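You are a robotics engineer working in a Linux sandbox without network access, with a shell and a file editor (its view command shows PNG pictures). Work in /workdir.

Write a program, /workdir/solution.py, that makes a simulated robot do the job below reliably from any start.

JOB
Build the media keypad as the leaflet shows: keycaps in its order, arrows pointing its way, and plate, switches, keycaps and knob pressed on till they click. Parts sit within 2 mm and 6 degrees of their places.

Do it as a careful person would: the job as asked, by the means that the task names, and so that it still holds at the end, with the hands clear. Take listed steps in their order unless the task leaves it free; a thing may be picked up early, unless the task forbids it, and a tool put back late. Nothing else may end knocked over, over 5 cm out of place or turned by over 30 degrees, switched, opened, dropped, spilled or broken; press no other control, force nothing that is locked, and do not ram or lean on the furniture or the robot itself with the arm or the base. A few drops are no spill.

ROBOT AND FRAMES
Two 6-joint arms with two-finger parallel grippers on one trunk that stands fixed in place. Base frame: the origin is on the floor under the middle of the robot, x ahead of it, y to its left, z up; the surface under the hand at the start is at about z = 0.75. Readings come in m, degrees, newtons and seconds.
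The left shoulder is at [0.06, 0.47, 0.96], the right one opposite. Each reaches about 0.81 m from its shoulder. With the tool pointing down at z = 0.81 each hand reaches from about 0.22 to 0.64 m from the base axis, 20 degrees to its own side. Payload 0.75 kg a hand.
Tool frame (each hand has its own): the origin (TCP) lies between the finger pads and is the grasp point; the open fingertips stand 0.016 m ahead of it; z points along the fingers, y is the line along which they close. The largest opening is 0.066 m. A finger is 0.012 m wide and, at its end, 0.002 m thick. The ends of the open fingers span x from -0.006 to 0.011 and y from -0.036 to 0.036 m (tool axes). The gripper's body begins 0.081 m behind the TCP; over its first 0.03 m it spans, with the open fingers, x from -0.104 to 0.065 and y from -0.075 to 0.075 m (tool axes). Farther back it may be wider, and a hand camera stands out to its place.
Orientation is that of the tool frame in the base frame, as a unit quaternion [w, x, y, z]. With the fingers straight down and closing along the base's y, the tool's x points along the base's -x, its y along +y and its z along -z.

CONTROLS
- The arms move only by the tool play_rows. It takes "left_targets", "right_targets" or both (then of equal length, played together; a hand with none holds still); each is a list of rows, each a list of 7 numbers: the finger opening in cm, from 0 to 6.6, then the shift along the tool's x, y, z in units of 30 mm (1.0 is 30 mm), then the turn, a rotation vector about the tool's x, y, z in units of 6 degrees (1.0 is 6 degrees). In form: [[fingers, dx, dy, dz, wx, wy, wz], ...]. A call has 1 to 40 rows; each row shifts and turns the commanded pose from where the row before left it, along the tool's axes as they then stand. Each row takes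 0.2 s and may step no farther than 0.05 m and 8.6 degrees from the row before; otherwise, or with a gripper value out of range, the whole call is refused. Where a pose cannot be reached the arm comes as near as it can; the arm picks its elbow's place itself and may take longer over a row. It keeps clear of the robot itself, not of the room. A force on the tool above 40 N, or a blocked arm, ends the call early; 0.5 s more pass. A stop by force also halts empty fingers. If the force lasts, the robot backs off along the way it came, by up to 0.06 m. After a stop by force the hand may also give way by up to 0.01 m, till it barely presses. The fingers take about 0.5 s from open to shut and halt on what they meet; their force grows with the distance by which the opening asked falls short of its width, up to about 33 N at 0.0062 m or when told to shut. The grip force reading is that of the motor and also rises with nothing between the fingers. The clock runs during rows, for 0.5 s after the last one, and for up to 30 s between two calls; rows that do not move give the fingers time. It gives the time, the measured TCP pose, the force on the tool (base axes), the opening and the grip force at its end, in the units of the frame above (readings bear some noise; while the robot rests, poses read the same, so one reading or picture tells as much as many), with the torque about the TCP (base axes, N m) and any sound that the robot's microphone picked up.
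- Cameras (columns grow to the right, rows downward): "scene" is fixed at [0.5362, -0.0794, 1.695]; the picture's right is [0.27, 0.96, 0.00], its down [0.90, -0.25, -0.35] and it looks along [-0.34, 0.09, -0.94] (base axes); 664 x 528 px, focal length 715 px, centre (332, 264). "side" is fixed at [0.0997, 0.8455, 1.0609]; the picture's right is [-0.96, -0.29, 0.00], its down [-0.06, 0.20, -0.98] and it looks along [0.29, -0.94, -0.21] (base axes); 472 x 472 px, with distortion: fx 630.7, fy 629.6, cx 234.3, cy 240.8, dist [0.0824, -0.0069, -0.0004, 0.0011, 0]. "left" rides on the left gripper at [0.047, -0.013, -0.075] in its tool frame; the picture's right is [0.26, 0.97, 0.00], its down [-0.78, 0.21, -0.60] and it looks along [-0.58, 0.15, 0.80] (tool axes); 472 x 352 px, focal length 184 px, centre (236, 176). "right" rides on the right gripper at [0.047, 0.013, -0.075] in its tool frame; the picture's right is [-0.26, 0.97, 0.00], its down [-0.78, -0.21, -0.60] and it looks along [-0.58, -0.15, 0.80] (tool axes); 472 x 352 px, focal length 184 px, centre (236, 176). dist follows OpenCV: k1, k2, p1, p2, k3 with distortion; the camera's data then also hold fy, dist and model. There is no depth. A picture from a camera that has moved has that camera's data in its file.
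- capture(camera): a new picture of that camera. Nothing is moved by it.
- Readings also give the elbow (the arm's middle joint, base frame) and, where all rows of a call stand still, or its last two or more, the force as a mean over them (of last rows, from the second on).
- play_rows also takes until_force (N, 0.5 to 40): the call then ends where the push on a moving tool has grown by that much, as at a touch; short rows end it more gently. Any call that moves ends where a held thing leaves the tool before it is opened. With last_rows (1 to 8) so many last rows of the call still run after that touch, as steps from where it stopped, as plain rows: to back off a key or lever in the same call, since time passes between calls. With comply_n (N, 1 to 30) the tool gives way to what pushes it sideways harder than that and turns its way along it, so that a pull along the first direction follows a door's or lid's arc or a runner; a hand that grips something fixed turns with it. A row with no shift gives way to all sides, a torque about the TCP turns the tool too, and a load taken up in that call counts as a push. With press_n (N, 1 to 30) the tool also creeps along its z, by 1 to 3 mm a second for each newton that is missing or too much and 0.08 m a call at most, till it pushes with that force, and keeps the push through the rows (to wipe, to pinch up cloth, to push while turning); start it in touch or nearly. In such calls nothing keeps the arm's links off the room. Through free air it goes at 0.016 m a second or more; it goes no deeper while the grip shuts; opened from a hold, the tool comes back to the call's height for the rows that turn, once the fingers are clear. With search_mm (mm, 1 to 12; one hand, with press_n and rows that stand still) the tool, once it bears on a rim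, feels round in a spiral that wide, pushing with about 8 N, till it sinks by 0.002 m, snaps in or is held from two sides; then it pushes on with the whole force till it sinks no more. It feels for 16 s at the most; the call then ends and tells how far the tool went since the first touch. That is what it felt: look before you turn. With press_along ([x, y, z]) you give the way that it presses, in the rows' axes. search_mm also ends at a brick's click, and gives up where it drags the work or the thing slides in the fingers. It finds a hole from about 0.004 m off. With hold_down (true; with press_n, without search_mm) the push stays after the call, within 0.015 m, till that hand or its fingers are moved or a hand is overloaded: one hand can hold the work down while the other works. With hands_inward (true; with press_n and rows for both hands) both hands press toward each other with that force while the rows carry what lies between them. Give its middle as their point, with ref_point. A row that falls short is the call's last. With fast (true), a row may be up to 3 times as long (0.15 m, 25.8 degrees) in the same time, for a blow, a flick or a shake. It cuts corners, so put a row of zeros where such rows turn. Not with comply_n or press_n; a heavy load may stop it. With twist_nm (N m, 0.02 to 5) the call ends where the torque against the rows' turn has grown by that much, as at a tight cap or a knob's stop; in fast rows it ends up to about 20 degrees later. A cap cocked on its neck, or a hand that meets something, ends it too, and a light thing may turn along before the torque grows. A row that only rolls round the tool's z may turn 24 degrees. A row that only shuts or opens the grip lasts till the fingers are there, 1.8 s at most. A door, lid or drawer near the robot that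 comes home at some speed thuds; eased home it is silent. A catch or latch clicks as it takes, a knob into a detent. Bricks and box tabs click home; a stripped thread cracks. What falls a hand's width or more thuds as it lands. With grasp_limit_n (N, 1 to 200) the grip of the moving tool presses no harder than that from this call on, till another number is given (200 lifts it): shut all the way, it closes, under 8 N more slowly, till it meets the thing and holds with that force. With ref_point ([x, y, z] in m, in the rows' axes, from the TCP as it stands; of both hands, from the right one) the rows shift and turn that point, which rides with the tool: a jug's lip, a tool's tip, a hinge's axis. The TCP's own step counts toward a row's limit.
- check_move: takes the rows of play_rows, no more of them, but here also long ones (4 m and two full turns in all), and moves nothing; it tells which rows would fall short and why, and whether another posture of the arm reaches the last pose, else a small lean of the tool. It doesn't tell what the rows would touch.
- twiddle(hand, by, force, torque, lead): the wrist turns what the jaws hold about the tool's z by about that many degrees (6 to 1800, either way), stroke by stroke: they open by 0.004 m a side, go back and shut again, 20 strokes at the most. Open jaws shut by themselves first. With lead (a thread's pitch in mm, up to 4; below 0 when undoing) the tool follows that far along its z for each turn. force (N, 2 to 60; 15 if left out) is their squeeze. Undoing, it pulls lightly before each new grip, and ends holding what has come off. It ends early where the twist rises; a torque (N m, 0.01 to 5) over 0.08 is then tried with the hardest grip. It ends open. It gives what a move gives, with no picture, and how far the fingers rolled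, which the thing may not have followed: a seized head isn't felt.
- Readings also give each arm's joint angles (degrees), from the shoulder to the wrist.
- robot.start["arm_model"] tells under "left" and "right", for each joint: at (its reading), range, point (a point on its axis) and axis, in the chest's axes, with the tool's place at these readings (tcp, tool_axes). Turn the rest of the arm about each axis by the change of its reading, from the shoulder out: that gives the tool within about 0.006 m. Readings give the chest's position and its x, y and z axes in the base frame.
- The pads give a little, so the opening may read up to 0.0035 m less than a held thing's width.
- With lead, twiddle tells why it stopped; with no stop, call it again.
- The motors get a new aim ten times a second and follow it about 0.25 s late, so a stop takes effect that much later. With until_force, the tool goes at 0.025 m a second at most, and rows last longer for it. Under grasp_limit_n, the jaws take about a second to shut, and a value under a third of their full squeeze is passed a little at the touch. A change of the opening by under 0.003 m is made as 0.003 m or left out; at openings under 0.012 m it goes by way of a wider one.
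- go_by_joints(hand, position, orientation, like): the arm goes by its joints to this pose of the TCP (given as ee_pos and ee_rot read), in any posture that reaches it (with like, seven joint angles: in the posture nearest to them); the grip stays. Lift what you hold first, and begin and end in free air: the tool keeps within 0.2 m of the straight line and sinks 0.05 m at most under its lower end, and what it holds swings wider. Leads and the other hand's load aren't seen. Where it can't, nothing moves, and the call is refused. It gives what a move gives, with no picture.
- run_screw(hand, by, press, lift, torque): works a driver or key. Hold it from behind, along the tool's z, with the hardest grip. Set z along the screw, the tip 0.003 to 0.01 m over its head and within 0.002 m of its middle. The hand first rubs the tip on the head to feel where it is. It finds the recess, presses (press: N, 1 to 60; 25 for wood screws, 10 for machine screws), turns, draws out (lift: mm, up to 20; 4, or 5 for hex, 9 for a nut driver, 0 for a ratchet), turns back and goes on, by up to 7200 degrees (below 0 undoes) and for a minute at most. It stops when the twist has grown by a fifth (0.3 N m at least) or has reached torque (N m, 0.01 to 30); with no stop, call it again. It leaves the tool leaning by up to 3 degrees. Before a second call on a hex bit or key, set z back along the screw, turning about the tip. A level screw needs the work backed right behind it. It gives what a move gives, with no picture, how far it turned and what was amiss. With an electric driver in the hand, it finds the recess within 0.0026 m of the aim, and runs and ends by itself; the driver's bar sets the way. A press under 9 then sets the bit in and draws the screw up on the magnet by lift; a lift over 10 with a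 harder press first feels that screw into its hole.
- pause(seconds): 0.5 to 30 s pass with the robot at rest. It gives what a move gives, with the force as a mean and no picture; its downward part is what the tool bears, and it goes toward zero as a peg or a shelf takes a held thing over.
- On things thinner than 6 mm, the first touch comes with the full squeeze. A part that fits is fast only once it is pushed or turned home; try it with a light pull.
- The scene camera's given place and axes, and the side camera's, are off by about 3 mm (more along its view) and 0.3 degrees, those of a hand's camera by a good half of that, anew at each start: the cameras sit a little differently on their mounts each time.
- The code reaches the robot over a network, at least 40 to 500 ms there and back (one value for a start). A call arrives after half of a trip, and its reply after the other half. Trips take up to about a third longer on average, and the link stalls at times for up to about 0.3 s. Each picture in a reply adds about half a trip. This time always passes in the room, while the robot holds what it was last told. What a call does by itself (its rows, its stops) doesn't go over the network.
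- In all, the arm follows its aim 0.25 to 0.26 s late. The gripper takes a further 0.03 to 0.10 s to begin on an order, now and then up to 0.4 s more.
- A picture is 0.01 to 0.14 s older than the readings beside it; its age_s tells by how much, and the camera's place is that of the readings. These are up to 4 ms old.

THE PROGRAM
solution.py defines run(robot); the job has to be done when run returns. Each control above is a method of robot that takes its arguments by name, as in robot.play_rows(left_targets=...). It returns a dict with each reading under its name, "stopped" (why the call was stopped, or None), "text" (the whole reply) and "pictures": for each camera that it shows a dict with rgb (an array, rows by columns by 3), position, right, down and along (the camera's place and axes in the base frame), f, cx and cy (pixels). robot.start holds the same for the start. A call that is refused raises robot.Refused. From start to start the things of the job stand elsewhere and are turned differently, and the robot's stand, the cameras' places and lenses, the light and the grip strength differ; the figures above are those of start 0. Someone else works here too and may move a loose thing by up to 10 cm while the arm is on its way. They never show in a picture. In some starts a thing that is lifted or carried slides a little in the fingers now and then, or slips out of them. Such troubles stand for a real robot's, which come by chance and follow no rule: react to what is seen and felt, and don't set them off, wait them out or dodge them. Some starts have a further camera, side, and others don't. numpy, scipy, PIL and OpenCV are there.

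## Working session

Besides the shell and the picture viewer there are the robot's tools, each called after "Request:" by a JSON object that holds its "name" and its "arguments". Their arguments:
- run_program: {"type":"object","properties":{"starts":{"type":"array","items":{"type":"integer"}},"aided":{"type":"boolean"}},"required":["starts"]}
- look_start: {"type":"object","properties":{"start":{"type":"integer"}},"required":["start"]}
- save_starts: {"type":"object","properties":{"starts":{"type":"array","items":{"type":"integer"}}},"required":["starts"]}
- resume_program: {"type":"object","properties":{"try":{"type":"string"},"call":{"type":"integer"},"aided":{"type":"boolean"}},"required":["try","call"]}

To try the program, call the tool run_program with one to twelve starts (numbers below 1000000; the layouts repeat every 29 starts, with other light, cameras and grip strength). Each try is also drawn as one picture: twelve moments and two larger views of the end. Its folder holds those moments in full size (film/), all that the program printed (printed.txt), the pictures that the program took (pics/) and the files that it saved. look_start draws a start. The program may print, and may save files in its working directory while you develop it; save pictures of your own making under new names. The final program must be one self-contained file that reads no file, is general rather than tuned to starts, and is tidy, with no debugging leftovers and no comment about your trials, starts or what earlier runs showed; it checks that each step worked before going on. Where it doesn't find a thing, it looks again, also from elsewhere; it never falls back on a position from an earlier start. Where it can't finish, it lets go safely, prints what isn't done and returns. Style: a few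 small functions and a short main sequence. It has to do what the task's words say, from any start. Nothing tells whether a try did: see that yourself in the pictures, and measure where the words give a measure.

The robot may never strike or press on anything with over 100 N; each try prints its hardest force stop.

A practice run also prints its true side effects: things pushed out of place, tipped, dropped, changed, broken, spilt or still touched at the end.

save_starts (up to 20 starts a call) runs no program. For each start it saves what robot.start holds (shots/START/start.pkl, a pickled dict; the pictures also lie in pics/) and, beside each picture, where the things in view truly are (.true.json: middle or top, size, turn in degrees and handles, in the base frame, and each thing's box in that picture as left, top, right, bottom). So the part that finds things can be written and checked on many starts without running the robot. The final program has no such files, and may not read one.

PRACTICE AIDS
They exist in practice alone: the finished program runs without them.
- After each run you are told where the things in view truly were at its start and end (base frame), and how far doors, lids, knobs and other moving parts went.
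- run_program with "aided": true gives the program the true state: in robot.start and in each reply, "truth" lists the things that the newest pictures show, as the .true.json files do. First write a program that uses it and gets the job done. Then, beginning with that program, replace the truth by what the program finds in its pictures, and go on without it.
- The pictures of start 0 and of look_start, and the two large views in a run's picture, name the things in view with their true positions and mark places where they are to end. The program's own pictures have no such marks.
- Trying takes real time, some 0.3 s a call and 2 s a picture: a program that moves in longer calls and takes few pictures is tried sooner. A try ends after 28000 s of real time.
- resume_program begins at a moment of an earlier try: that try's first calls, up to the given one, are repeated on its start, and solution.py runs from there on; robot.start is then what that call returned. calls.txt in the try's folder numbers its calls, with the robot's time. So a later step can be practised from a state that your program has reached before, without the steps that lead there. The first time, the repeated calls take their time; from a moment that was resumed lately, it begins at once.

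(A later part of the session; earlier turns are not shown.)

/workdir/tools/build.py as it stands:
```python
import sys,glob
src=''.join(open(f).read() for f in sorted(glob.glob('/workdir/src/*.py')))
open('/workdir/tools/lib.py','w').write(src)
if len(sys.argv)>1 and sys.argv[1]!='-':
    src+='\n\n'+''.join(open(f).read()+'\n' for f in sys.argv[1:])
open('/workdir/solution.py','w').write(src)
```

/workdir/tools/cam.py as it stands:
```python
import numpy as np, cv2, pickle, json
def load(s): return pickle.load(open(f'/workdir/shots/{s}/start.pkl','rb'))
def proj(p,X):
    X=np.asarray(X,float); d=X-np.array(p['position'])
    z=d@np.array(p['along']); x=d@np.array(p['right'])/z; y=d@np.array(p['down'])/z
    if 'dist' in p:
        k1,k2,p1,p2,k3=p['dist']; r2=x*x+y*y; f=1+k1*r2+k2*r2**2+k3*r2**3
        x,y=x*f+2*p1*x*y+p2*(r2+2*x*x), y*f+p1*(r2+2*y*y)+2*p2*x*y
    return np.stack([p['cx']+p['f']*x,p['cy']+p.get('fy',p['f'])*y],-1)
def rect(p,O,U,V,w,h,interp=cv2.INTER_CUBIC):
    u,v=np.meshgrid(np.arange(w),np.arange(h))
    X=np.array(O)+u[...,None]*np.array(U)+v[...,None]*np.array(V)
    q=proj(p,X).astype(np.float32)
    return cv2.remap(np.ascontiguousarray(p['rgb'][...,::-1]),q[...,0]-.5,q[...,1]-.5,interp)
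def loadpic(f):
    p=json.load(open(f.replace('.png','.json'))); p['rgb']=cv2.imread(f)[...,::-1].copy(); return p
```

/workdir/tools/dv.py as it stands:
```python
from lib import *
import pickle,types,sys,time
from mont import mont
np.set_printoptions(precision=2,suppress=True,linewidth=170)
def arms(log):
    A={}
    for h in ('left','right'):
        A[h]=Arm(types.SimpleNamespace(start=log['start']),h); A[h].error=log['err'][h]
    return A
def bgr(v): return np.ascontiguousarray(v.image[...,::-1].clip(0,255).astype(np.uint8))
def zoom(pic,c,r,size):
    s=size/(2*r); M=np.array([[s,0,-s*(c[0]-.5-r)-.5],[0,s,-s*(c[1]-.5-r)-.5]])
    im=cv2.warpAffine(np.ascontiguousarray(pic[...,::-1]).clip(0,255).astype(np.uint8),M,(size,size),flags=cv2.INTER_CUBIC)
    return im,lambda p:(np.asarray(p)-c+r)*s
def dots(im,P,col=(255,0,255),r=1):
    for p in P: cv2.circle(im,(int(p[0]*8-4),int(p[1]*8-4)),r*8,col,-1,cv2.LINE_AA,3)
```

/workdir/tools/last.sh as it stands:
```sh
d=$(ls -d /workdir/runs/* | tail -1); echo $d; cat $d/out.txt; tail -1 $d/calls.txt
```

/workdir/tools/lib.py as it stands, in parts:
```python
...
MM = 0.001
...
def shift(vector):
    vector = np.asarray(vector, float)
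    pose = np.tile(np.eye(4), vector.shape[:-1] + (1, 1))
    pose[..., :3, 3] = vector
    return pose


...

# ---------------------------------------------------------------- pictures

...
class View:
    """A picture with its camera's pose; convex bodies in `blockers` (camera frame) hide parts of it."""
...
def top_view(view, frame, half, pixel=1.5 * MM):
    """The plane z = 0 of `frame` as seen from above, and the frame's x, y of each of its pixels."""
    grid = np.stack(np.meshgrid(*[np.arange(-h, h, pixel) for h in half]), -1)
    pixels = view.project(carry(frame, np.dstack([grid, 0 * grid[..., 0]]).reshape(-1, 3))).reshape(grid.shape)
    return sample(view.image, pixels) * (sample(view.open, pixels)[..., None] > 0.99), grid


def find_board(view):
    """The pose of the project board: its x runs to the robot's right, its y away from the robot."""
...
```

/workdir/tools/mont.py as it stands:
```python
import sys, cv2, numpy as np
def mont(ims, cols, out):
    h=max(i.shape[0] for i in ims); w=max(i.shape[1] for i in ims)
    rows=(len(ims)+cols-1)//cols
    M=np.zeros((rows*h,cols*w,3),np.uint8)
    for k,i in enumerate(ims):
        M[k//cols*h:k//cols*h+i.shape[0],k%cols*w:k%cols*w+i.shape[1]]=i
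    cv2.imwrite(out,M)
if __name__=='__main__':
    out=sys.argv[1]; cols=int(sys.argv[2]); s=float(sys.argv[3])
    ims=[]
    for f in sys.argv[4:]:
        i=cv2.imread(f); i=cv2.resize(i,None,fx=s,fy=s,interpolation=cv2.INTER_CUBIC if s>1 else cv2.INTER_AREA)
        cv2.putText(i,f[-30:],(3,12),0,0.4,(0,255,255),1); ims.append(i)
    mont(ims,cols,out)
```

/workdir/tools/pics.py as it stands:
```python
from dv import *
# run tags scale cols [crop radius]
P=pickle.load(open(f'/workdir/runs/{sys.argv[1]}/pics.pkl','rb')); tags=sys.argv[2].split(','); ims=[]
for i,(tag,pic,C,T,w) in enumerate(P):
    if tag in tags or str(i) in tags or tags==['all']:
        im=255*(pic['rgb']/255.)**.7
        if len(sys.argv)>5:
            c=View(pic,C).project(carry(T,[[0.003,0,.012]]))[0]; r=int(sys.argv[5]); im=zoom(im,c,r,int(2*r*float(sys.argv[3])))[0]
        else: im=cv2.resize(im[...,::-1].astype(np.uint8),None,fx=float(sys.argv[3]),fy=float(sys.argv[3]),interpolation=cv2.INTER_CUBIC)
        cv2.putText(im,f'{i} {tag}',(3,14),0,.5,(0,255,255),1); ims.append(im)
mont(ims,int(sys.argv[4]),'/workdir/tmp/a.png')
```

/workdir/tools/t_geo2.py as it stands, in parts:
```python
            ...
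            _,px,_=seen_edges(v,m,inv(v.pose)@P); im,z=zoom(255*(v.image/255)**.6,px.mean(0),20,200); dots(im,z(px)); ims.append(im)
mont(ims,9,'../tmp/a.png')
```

Request:
{"name": "resume_program", "arguments": {"try": "022_start11", "call": 117}}

```text
start 11: the program ran to its end; ended at 132 s after 17 calls; force stops 0; side effects: none; picture: runs/024_start11/film.png
truly, at the start (base frame, m): keypad case middle [0.395, 0.11, 0.774], turned -90.0 degrees; keypad circuit board middle [0.385, 0.305, 0.779], turned -90.0 degrees; switch plate middle [0.295, 0.305, 0.771], turned -90.0 degrees; key switch middle [0.381, 0.001, 0.768], turned 171.0 degrees; key switch middle [0.345, -0.117, 0.768], turned -145.0 degrees; key switch middle [0.376, -0.158, 0.768], turned 86.0 degrees; key switch middle [0.237, -0.083, 0.768], turned 12.0 degrees; key switch middle [0.28, -0.198, 0.758], turned 12.0 degrees; keycap middle [0.307, 0.051, 0.765], turned -9.0 degrees; keycap middle [0.443, 0.02, 0.765], turned 129.0 degrees; keycap middle [0.461, 0.087, 0.754], turned -179.0 degrees; keycap middle [0.243, 0.072, 0.765], turned -136.0 degrees; keycap middle [0.328, -0.174, 0.765], turned 126.0 degrees; knurled knob middle [0.433, -0.101, 0.769], turned -124.0 degrees; project board middle [0.34, 0.11, 0.759], turned -90.0 degrees; leaflet middle [0.568, 0.11, 0.883], turned -90.0 degrees
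truly, at the end (base frame, m): keypad case middle [0.344, 0.132, 0.774], turned 90.0 degrees; keypad circuit board middle [0.344, 0.131, 0.79], turned -90.0 degrees; switch plate middle [0.344, 0.132, 0.784], turned -90.0 degrees; key switch middle [0.381, 0.001, 0.768], turned 171.0 degrees; key switch middle [0.345, -0.117, 0.768], turned -145.0 degrees; key switch middle [0.376, -0.158, 0.768], turned 86.0 degrees; key switch middle [0.237, -0.083, 0.768], turned 12.0 degrees; key switch middle [0.28, -0.198, 0.758], turned 12.0 degrees; keycap middle [0.307, 0.051, 0.765], turned -9.0 degrees; keycap middle [0.443, 0.02, 0.765], turned 129.0 degrees; keycap middle [0.461, 0.087, 0.754], turned -179.0 degrees; keycap middle [0.243, 0.072, 0.765], turned -136.0 degrees; keycap middle [0.328, -0.174, 0.765], turned 126.0 degrees; knurled knob middle [0.433, -0.101, 0.769], turned -124.0 degrees; project board middle [0.34, 0.11, 0.759], turned -90.0 degrees; leaflet middle [0.568, 0.11, 0.883], turned -90.0 degrees
```

```bash
sh /workdir/tools/last.sh; cd /workdir/tools; python3 pics.py 024_start11 lean,held,side 2.5 6 60
```

```text
/workdir/runs/024_start11
cap 0.5988184670739266
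grip t132 [ 17.85   1.29 -15.72  -0.01   0.09  -0.6 ] F [-2.3  2.   2.6] w 0.0 26.2 []
Traceback (most recent call last):
  File "solution.py", line 513, in run
    try: main(robot)
         ~~~~^^^^^^^
  File "solution.py", line 557, in main
    held = inv(a.pose) @ P; a.slide(lifted(a.pose, 40)); held = inhand(a, CAP_EDGES, held)
                            ~~~~~~~^^^^^^^^^^^^^^^^^^^^
  File "solution.py", line 379, in slide
    self.play(aims, **options)
    ~~~~~~~~~^^^^^^^^^^^^^^^^^
  File "solution.py", line 365, in play
    self.read(self.robot.play_rows(**{self.side + "_targets": rows.tolist()}, **options))
              ~~~~~~~~~~~~~~~~~~~~^^^^^^^^^^^^^^^^^^^^^^^^^^^^^^^^^^^^^^^^^^^^^^^^^^^^^^
Refused: row 1 steps farther than a row can; nothing moved

133 131.8 s play_rows
```

View /workdir/tmp/a.png

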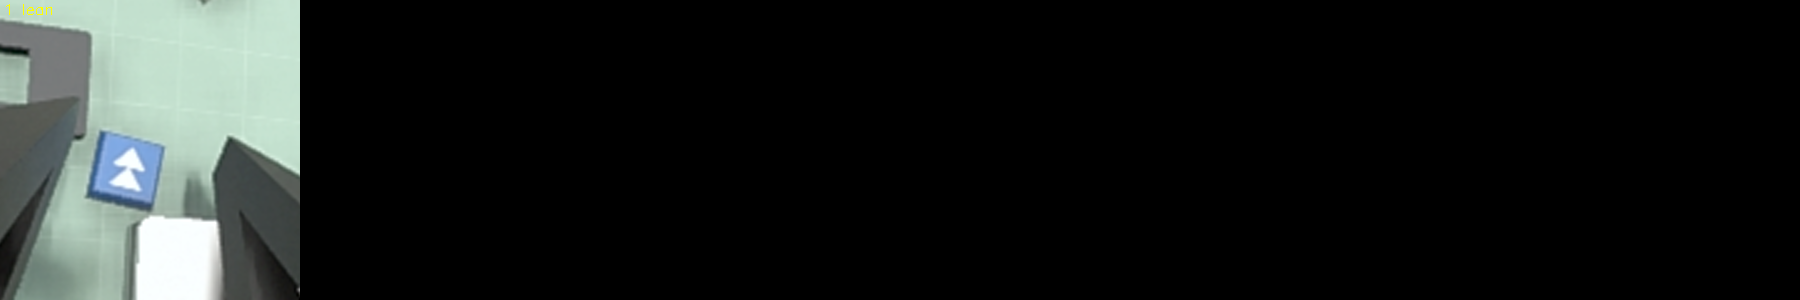

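```bash
cd /workdir/tools; python3 build.py; python3 - <<'E'
from dv import *
import cam
ims=[]
for s in (2,5,8,13,15,20,22,26,31,37):
    d=cam.load(s); v=View(d['pictures']['scene']); B,q=find_board(v)
    im,g=top_view(v,B@shift([.03,.0,0]),(.4,.2),1.1*MM); im=np.ascontiguousarray(im[::-1,:,::-1].clip(0,255).astype(np.uint8)); cv2.putText(im,str(s),(3,14),0,.5,(0,255,255),1); ims.append(im)
mont(ims[:8],2,'../tmp/a.png')
E
```

```text
(no output)
```

View /workdir/tmp/a.png

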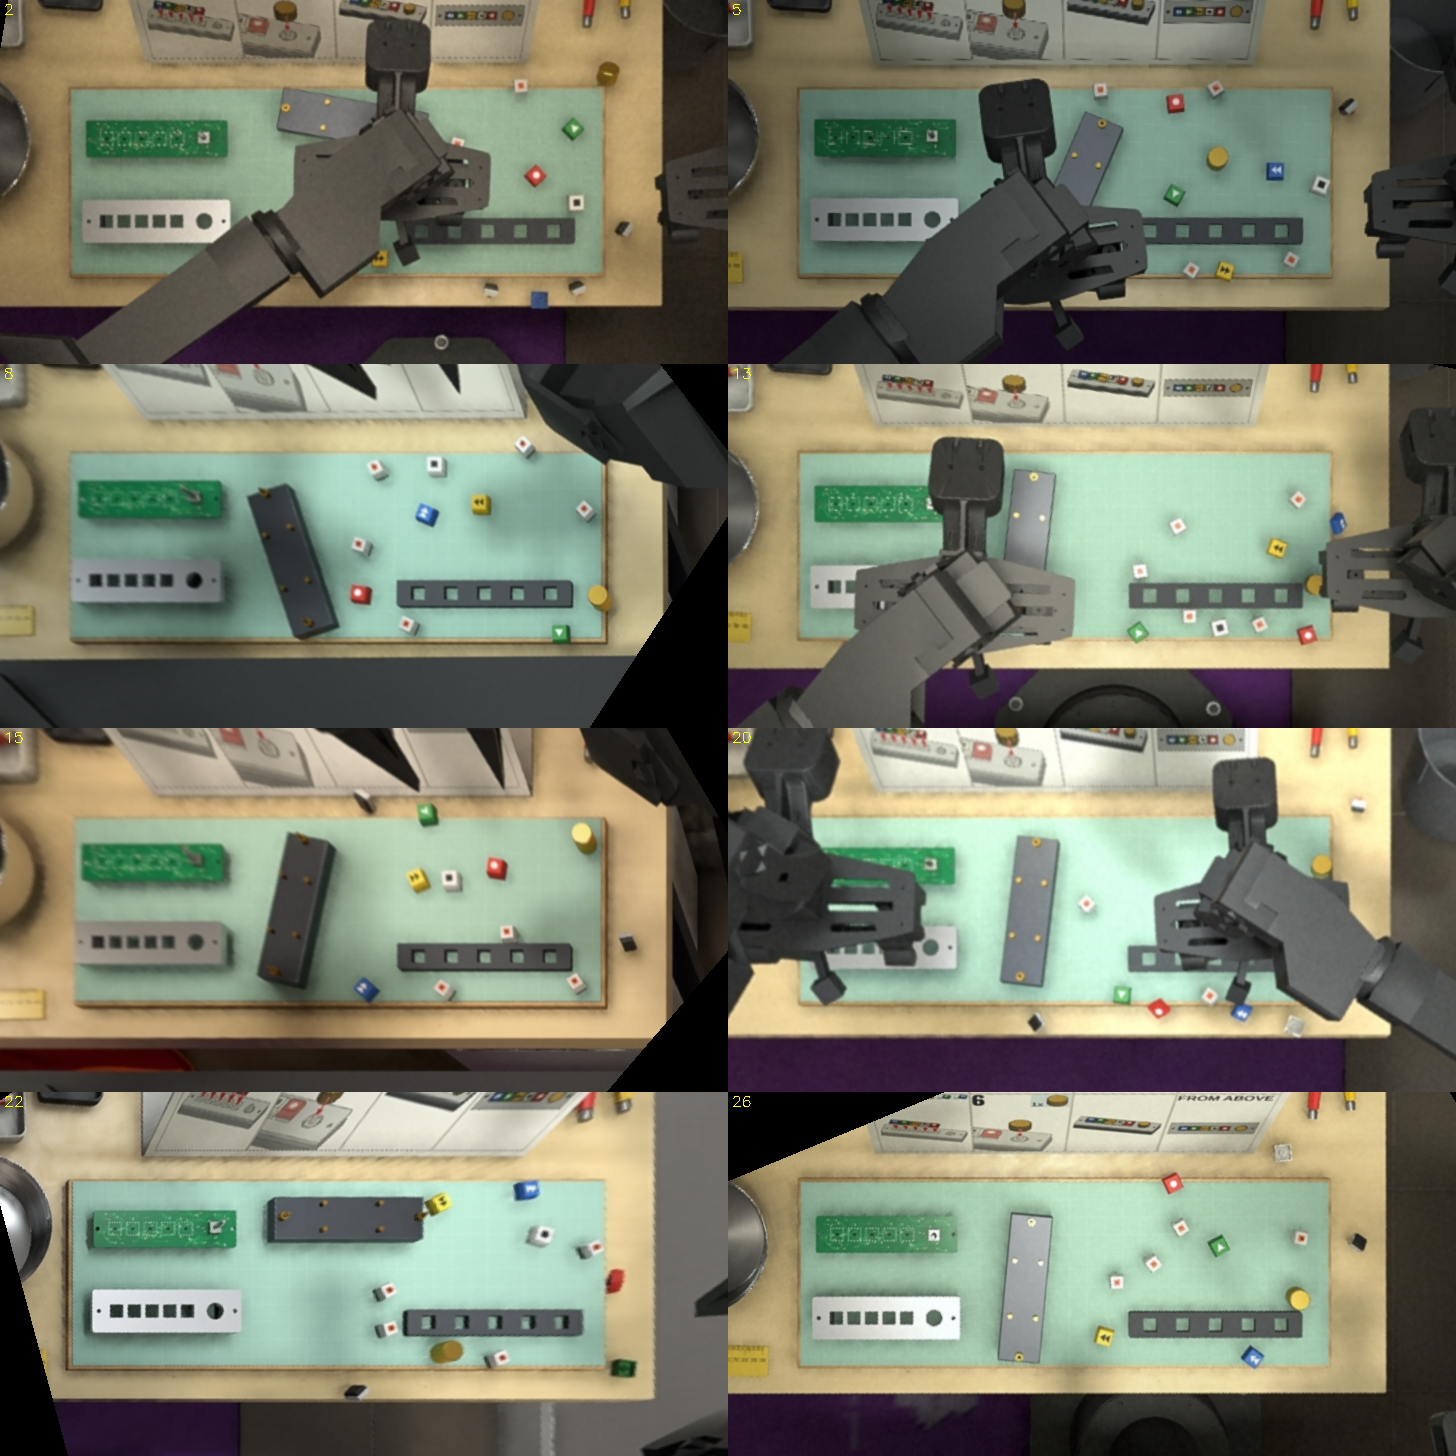

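```bash
cd /workdir; ls; wc -l src/*.py exp/*.py tools/*.py; cat src/a_base.py src/b_shapes.py
```

```text
exp
pics
runs
shots
solution.py
src
start0
tmp
tools
   95 src/a_base.py
   62 src/b_shapes.py
  109 src/c_view.py
  137 src/d_arm.py
   46 src/e_bench.py
   23 src/f_cal.py
   75 exp/common.py
   30 exp/e1.py
   33 exp/e10.py
   12 exp/e11.py
   19 exp/e2.py
   12 exp/e3.py
   19 exp/e4.py
   19 exp/e5.py
   19 exp/e6.py
   18 exp/e7.py
   17 exp/e8.py
   10 exp/e9.py
    6 tools/build.py
   16 tools/cam.py
    8 tools/crop.py
   69 tools/dev1.py
   28 tools/dev2.py
   34 tools/dev3.py
   16 tools/dv.py
   24 tools/edge.py
   41 tools/kin.py
  472 tools/lib.py
   15 tools/mont.py
   11 tools/pics.py
   23 tools/t_cal.py
   48 tools/t_fing.py
   50 tools/t_geo.py
   45 tools/t_geo2.py
   11 tools/t_res.py
    7 tools/truth.py
 1679 total
import itertools
import cv2
import numpy as np
from scipy.spatial.transform import Rotation

cv2.setNumThreads(1)

MM = 0.001
DEG = np.pi / 180
X, Y, Z = np.eye(3)
MAT_Z = 0.761
TABLE_Z = 0.750


class Trouble(Exception):
    """A step did not work."""


# ---------------------------------------------------------------- geometry

def unit(v):
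    return v / (np.linalg.norm(v, axis=-1, keepdims=True) + 1e-12)


def turn(vector):
    """The 4x4 rotation (or a stack of them) for a rotation vector."""
    vector = np.asarray(vector, float)
    pose = np.tile(np.eye(4), vector.shape[:-1] + (1, 1))
    pose[..., :3, :3] = Rotation.from_rotvec(vector.reshape(-1, 3)).as_matrix().reshape(vector.shape + (3,))
    return pose


def shift(vector):
    vector = np.asarray(vector, float)
    pose = np.tile(np.eye(4), vector.shape[:-1] + (1, 1))
    pose[..., :3, 3] = vector
    return pose


def about(axis, angle):
    return turn(np.multiply.outer(angle, axis))


def flat(x, y, z, yaw):
    return shift([x, y, z]) @ about(Z, yaw)


def nudge(six):
    return shift(six[:3]) @ turn(six[3:])


def moved_to(pose, point):
    pose = np.array(pose)
    pose[..., :3, 3] = point
    return pose


inv = np.linalg.inv


def rotate(pose, vectors):
    return vectors @ np.swapaxes(pose[..., :3, :3], -1, -2)


def carry(pose, points):
    points = np.asarray(points, float)
    return rotate(pose, points) + (pose[..., None, :3, 3] if points.ndim > 1 else pose[..., :3, 3])


def rotation_vector(pose):
    return Rotation.from_matrix(pose[..., :3, :3]).as_rotvec()


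def yaw_of(pose):
    return np.arctan2(pose[1, 0], pose[0, 0])


def tilt_of(pose):
    return np.arccos(np.clip(pose[..., 2, 2], -1, 1))


def wrap(angle, period=2 * np.pi):
    return (angle + period / 2) % period - period / 2


def gap(a, b):
    """Distance in the plane of the table."""
    return np.linalg.norm(np.asarray(a)[..., :2] - np.asarray(b)[..., :2], axis=-1)


def pointing_down(point, yaw, lean=0.0):
    """A tool pose; it leans about the line along which the fingers close."""
    return shift(point) @ about(Z, yaw) @ about(Y, np.pi + np.asarray(lean))


# ---------------------------------------------------------------- shapes (sizes in mm)

def oblong(length, width=None, x=0.0, y=0.0):
    return np.array([[-1, -1], [1, -1], [1, 1], [-1, 1]]) * [length / 2, (width or length) / 2] + [x, y]


def disc(diameter, x=0.0, y=0.0, corners=20):
    angles = np.arange(corners) * 2 * np.pi / corners
    return diameter / 2 * np.c_[np.cos(angles), np.sin(angles)] + [x, y]


def at_height(outline, z):
    return np.c_[outline, np.full(len(outline), z)] * MM


def edge(a, b, spacing, normal=Z, other=None, smooth=False):
    """Rows of point, direction, the normals of both faces, and whether it shows only as a contour."""
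    count = max(1, round(np.linalg.norm(b - a) / (spacing * MM)))
    points = a + np.outer((np.arange(count) + 1) / (count + 1), b - a)
    rest = np.r_[unit(b - a), normal, normal if other is None else other, smooth]
    return np.c_[points, np.tile(rest, (count, 1))]


def rim(outline, z, spacing=3):
    corners = at_height(outline, z)
    return np.vstack([edge(a, b, spacing) for a, b in zip(corners, np.roll(corners, -1, 0))])


def solid(lower, z0, upper, z1, spacing=3, smooth=False):
    """The edges of a convex body between two outlines."""
    low, high = at_height(lower, z0), at_height(upper, z1)
    faces = unit(np.cross(np.roll(low, -1, 0) - low, high - low))
    return np.vstack([rows for i in range(len(low)) for rows in (
        edge(low[i - 1], low[i], spacing, faces[i - 1], -Z), edge(high[i - 1], high[i], spacing, faces[i - 1], Z),
        edge(low[i], high[i], spacing, faces[i - 1], faces[i], smooth))])


def finger_edges(side):
    """The outline of one open fingertip, as the hand camera sees it."""
    ends = np.array([(15.5, 50.4, -20), (8.3, 34.8, 15.7), (8.3, 33, 15.7), (-1.5, 33, 15.7), (-14.1, 36.4, -20)])
    ends = ends * [1, side, 1] * MM
    return np.vstack([edge(ends[i], ends[i + 1], spacing, -Z) for i, spacing in ((0, 3), (2, 1.5), (3, 3))])


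FINGER_EDGES = np.vstack([finger_edges(-1), finger_edges(1)])
MAT_EDGES = rim(oblong(582, 202), 0, 6)
RACK_EDGES = np.vstack([rim(oblong(190, 28, 165, -55), 6.2, 5)]
                       + [rim(oblong(14.6, x=165 + 36 * i, y=-55), 6.2, 4) for i in range(-2, 3)])
KEY_X, KNOB_X = -16 + 19.05 * np.arange(-2, 3), 52
PIN_HOLES = [disc(4.3, x, corners=8) for x in (-73, 73)]
CASE_EDGES = np.vstack([rim(oblong(159.5, 45.5), 13.4)]
                       + [rim(disc(5.3, x, y, 10), 19.2) for x in (-30, 30) for y in (-14, 14)])
CIRCUIT_EDGES = np.vstack([rim(outline, 1.6) for outline in [oblong(154.3, 40.2)] + PIN_HOLES])
PLATE_EDGES = np.vstack([rim(outline, 5, 2.5) for outline in [oblong(160.3, 46.3), disc(17.8, KNOB_X)] + PIN_HOLES
                         + [oblong(14.05, x=x) for x in KEY_X]])


SWITCH_EDGES = np.vstack([solid(oblong(15.6), 5.2, oblong(13.2), 11.7, 1.5), rim(oblong(6.2), 11.8, 1.5)])
CAP_EDGES = solid(oblong(18.1), 0.3, oblong(15.5), 9, 1.5)
KNOB_EDGES = solid(disc(22), 0.3, disc(22.2), 15.5, 1.8, True)
```

```bash
cd /workdir; cat src/c_view.py src/d_arm.py
```

```text
# ---------------------------------------------------------------- pictures

def camera_pose(picture):
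    axes = np.array([picture["right"], picture["down"], picture["along"]]).T
    return shift(picture["position"]) @ turn(Rotation.from_matrix(axes).as_rotvec())


class View:
    """A picture with its camera's pose; convex bodies in `blockers` (camera frame) hide parts of it."""

    def __init__(self, picture, pose=None, blockers=()):
        self.pose = camera_pose(picture) if pose is None else pose
        self.focal, self.centre = picture["f"], np.array([picture["cx"], picture["cy"]])
        self.image = cv2.GaussianBlur(picture["rgb"].astype(np.float32), (0, 0), 0.6)
        self.open = np.zeros(self.image.shape[:2], np.float32)
        self.open[3:-3, 3:-3] = 1
        for corners in blockers:
            self.hide(corners)

    def hide(self, corners):
        hull = cv2.convexHull(self.pixels(corners).clip(-9000, 9000).astype(np.int32))
        cv2.fillConvexPoly(self.open, hull, 0)
        cv2.polylines(self.open, [hull], True, 0, 3)

    def pixels(self, points):
        return self.centre + self.focal * points[..., :2] / np.maximum(points[..., 2:], 4 * MM)

    def project(self, points):
        return self.pixels(carry(inv(self.pose), points))

    def ray(self, pixel):
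        return unit(rotate(self.pose, np.r_[(pixel - self.centre) / self.focal, 1]))


def sample(image, pixels):
    grid = pixels.reshape(-1, pixels.shape[-2], 2).astype(np.float32) - 0.5
    parts = [cv2.remap(image, grid[i:i + 30000], None, cv2.INTER_LINEAR) for i in range(0, len(grid), 30000)]
    return np.concatenate(parts).reshape(pixels.shape[:-1] + image.shape[2:])


def any_contrast(change):
    return np.linalg.norm(change, axis=-1)


def onto_mat(change):
    return 3 * np.maximum(change @ [1, -1, 0], 0)


def seen_edges(view, edges, placed):
    """The edge points that face the camera and are not hidden, with their pixels and normals."""
    points = carry(placed, edges[:, :3])
    one, other = [(rotate(placed, edges[:, i:i + 3]) * unit(points)).sum(1) < -0.02 for i in (6, 9)]
    pixels = view.pixels(points)
    along = unit(view.pixels(points + 0.1 * MM * rotate(placed, edges[:, 3:6])) - pixels)
    keep = np.where(edges[:, 12] > 0, one ^ other, one | other) & (sample(view.open, pixels) > 0.99)
    keep = np.flatnonzero(keep)[np.unique(pixels[keep] // 2.5 @ [1, 1000], return_index=True)[1]]
    return edges[keep, :3], pixels[keep], along[keep] @ [[0, 1], [-1, 0]]


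def nearest_edges(view, pixels, normals, reach, contrast):
    """How far along each normal the picture has an edge, and how clear (0 to 1) that edge is."""
    steps = np.arange(-reach - 1, reach + 1.01, 0.5)
    line = pixels[:, None] + steps[:, None] * normals[:, None]
    side = 0.7 * (normals @ [[0, 1], [-1, 0]])[:, None]
    profile = (sample(view.image, line + side) + sample(view.image, line - side)) / 2
    slope = contrast(profile[:, 2:] - profile[:, :-2])
    steps = steps[2:-2]
    before, here, after = slope[:, :-2], slope[:, 1:-1], slope[:, 2:]
    clear = np.tanh(5 * here / (profile[:, 2:-2].mean(2) + 20)) * (here >= np.maximum(before, after))
    clear *= sample(view.open, line[:, 2:-2]) > 0.5
    best = np.arange(len(pixels)), np.argmax(clear * np.exp(-1.2 * (steps / reach) ** 2), 1)
    bend = np.minimum(before[best] - 2 * here[best] + after[best], -1e-6)
    return steps[best[1]] + np.clip((before[best] - after[best]) / bend, -1, 1) / 4, clear[best] ** 2


def align(sights, place, spread, reaches, start=None):
    """Finds the numbers x (near zero, within about `spread`) that lay model edges on picture edges.

    `sights` lists (view, edges); place(x) gives each one's model-to-camera transform.
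    Returns x and the share of the visible edge points that found their edge.
    """
    spread = np.asarray(spread, float)
    x = np.zeros(len(spread)) if start is None else np.array(start)
    for reach in reaches:
        placed = np.array([place(x + step) for step in np.vstack([0 * x, np.diag(spread) * 1e-4])])
        rows = [np.zeros((0, len(x) + 2))]
        for i, (view, edges) in enumerate(sights):
            points, pixels, normals = seen_edges(view, edges, placed[0, i])
            if len(points):
                contrast = onto_mat if edges is MAT_EDGES else any_contrast
                slopes = ((view.pixels(carry(placed[1:, i], points)) - pixels) * normals).sum(2).T / 1e-4
                rows.append(np.column_stack([slopes, *nearest_edges(view, pixels, normals, reach, contrast)]))
        rows = np.vstack(rows)
        slopes, offsets, clear, change = rows[:, :-2], rows[:, -2], rows[:, -1], 0 * x
        for _ in range(5):
            miss = offsets - slopes @ change
            weighted = slopes.T * clear / (1 + (miss / (0.25 * reach + 0.2)) ** 2) ** 2 / (0.25 * reach + 0.2) ** 2
            change = np.linalg.solve(weighted @ slopes + np.eye(len(x)), weighted @ offsets - x / spread)
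        x = x + change * spread
    return x, (clear * np.exp(-(miss / 0.8) ** 2)).sum() / (len(miss) + 10)


def refine(views, edges, guess, spread, reaches=(8, 6, 4, 3, 2, 1.5)):
    """The pose near `guess` at which the edges fit the pictures; `spread` is in mm and degrees."""
    x, quality = align([(view, edges) for view in views], lambda x: [inv(view.pose) @ guess @ nudge(x) for view in views],
                       np.multiply(spread, [MM, MM, MM, DEG, DEG, DEG]), reaches)
    return guess @ nudge(x), quality


# ---------------------------------------------------------------- the arms

UPPER_ARM, FOREARM, HAND = np.array([0.0595, 0, 0.3]), 0.3, 0.1997
TIP = 16 * MM
LOWEST = np.array([-170, -100, 28, -120, 14, -170]) * DEG
HIGHEST = np.array([170, 66, 170, 120, 122, 170]) * DEG
STIFFNESS = np.array([43, 265, 227, 10.4, 37.1, 10.4])
FINGERTIP = np.array([3.5, 0, 16]) * MM
ERROR_SPREAD = np.r_[np.array([1, 1, 1, 2.5, 2.5, 3]) * DEG, [2 * MM] * 3, [0.15 * DEG] * 3, 6 * MM, 6 * MM, 2 * MM]


def finger_corners(side, width):
    """The corners of one finger in the tool frame."""
    profile = [(-1.5, 0, 16), (8.5, 0, 16), (-1.5, 2.5, 16), (8.5, 2.5, 16), (-22, 5, -40), (31, 5, -36),
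               (-20, 31, -42), (21, 28, -38), (-22, 5, -80), (24, 5, -80), (-22, 33, -80), (24, 33, -80)]
    return (np.array(profile) * MM + [0, width / 2, 0]) * [1, side, 1]


class Arm:
    """One arm. Its poses are true ones: the readings corrected by the errors that `calibrate` finds."""

    def __init__(self, robot, side):
        self.robot, self.side = robot, side
        model = robot.start["arm_model"][side]
        self.shoulder = np.add(model["point"][1], robot.start["chest position"])
        self.handed = np.sign(model["axis"][0][2])
        self.error = np.zeros(15)           # joint offsets, camera mount, shift against the board
        self.lead = np.array([[-0.35, -1.8, -1.0, -0.1, -0.15, -0.25], [0.4, -0.4, 0, 0.1, 0.1, 0.2]]) * DEG
        self.read(robot.start)
        self.aim, self.grip, self.clicks = self.joints.copy(), self.width, 0
        self.mount = inv(self.forward(self.joints)) @ camera_pose(robot.start["pictures"][side])

    def forward(self, q):
        a = np.moveaxis(q, -1, 0)
        return (shift(self.shoulder) @ about(Z, a[0]) @ about(Y, a[1]) @ shift(UPPER_ARM) @ about(Y, a[2])
                @ shift(FOREARM * Z) @ about(Z, a[3]) @ about(Y, a[4]) @ shift(HAND * Z) @ about(Z, a[5]))

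    def inverse(self, pose):
        x, y, z = np.moveaxis(pose[..., :3, 3] - HAND * pose[..., :3, 2] - self.shoulder, -1, 0)
        upper, crank = np.linalg.norm(UPPER_ARM), np.arctan2(UPPER_ARM[0], UPPER_ARM[2])
        bend = np.arccos(np.clip((x * x + y * y + z * z - upper ** 2 - FOREARM ** 2) / (2 * upper * FOREARM), -1, 1))
        swing = np.arctan2(y, x)
        pitch = np.arctan2(np.hypot(x, y), z) - np.arctan2(FOREARM * np.sin(bend), upper + FOREARM * np.cos(bend))
        wrist = about(Y, -pitch - bend) @ about(Z, -swing) @ pose
        return np.stack([swing, pitch - crank, bend + crank, np.arctan2(wrist[..., 1, 2], wrist[..., 0, 2]),
                         tilt_of(wrist), np.arctan2(wrist[..., 2, 1], -wrist[..., 2, 0])], -1)

    def true_pose(self, q, error=None):
        error = self.error if error is None else error
        return shift(error[12:]) @ self.forward(q + error[:6])

    def true_mount(self, error=None):
        error = self.error if error is None else error
        return shift(error[6:9]) @ self.mount @ turn(error[9:12])

    def joints_for(self, pose):
        return self.inverse(shift(-self.error[12:]) @ pose) - self.error[:6]

    def reaches(self, pose):
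        q = self.joints_for(pose)
        return ((q > LOWEST) & (q < HIGHEST)).all(-1)

    @property
    def pose(self):
        return self.true_pose(self.joints)

    def read(self, reply):
        w, *xyz = reply[self.side + "_ee_rot"]
        self.joints = self.inverse(shift(reply[self.side + "_ee_pos"]) @ turn(Rotation.from_quat([*xyz, w]).as_rotvec()))
        self.width, self.force = reply[self.side + "_width"], np.array(reply[self.side + "_wrist_force"])
        self.reply = reply

    def snap(self):
        """A picture of the hand camera, and the joints at which it was taken."""
        picture = self.robot.capture(camera=self.side)["pictures"][self.side]
        return picture, self.joints

    def view(self, picture, q):
        fingers = [carry(inv(self.true_mount()), finger_corners(side, self.width)) for side in (-1, 1)]
        return View(picture, self.true_pose(q) @ self.true_mount(), fingers)

    def look(self):
        return self.view(*self.snap())

    def swing(self, q):
        """Goes to these joint angles, all joints together."""
        aim = q + self.lead.mean(0)
        pose, d = self.forward(aim), aim / DEG * [self.handed, 1, 1, self.handed, 1, self.handed]
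        *xyz, w = Rotation.from_matrix(pose[:3, :3]).as_quat()
        self.read(self.robot.go_by_joints(hand=self.side, position=pose[:3, 3].tolist(), orientation=[w, *xyz],
                                          like=[*d[:2], 0, *d[2:]]))
        self.aim = aim

    def play(self, aims, **options):
        """Plays one row for each set of joint aims."""
        poses = self.forward(np.vstack([self.aim, aims]))
        steps = inv(poses[:-1]) @ poses[1:]
        rows = np.c_[np.full(len(steps), self.grip * 100), steps[:, :3, 3] / 0.03, rotation_vector(steps) / (6 * DEG)]
        self.read(self.robot.play_rows(**{self.side + "_targets": rows.tolist()}, **options))
        self.aim = self.joints.copy() if self.reply["stopped"] else np.array(aims[-1])
        self.clicks += any(sound in self.reply["text"] for sound in ("snap", "click"))

    def slide(self, goal, step=15 * MM, touching=False, **options):
        """Goes straight to the goal. Each joint is aimed ahead by what friction and weight take from it."""
        start = self.pose
        swivel, way = rotation_vector(goal @ inv(start)), goal[:3, 3] - start[:3, 3]
        count = int(np.clip(np.ceil(max(np.linalg.norm(way) / step, np.linalg.norm(swivel) / (6 * DEG))), 1, 39))
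        share = np.linspace(0, 1, count + 1)[:, None]
        path = self.joints_for(moved_to(turn(share * swivel) @ start, start[:3, 3] + share * way))
        sense = np.clip(np.diff(path, axis=0) * count / (0.1 * DEG), -1, 1)
        aims = path[1:] + self.lead.mean(0) + sense * np.diff(self.lead, axis=0) / 2
        before = self.joints
        self.play(aims, **options)
        if not (touching or self.reply["stopped"]):
            for row, sign in enumerate((-1, 1)):
                driven = sign * sense[-1] > 0.99
                miss = np.clip(path[-1] - self.joints, -0.5 * DEG, 0.5 * DEG)
                self.lead[row] += driven * np.where(sign * (self.joints - before) > 0.05 * DEG, 0.5, 0.8) * miss

    def settle(self, goal, within=0.7 * MM, tries=5):
        for _ in range(tries):
            miss = goal[:3, 3] - self.pose[:3, 3]
            if np.linalg.norm(miss * [1, 1, 0.6]) < within and np.linalg.norm(rotation_vector(goal @ inv(self.pose))) < DEG:
                break
            self.slide(goal)

    def push(self, rest, force, rows=4):
        """Aims the soft joints past `rest` so that the fingertips press straight down with this force."""
        tips = carry(self.true_pose(rest + np.vstack([np.zeros(6), np.eye(6) * 1e-4])), FINGERTIP)
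        aim = rest + self.lead.mean(0) - force * (tips[1:, 2] - tips[0, 2]) / 1e-4 / STIFFNESS
        self.play(np.linspace(self.aim, aim, rows + 1)[1:])

    def set_grip(self, width, **options):
        self.grip = width
        self.play([self.aim], **options)
```

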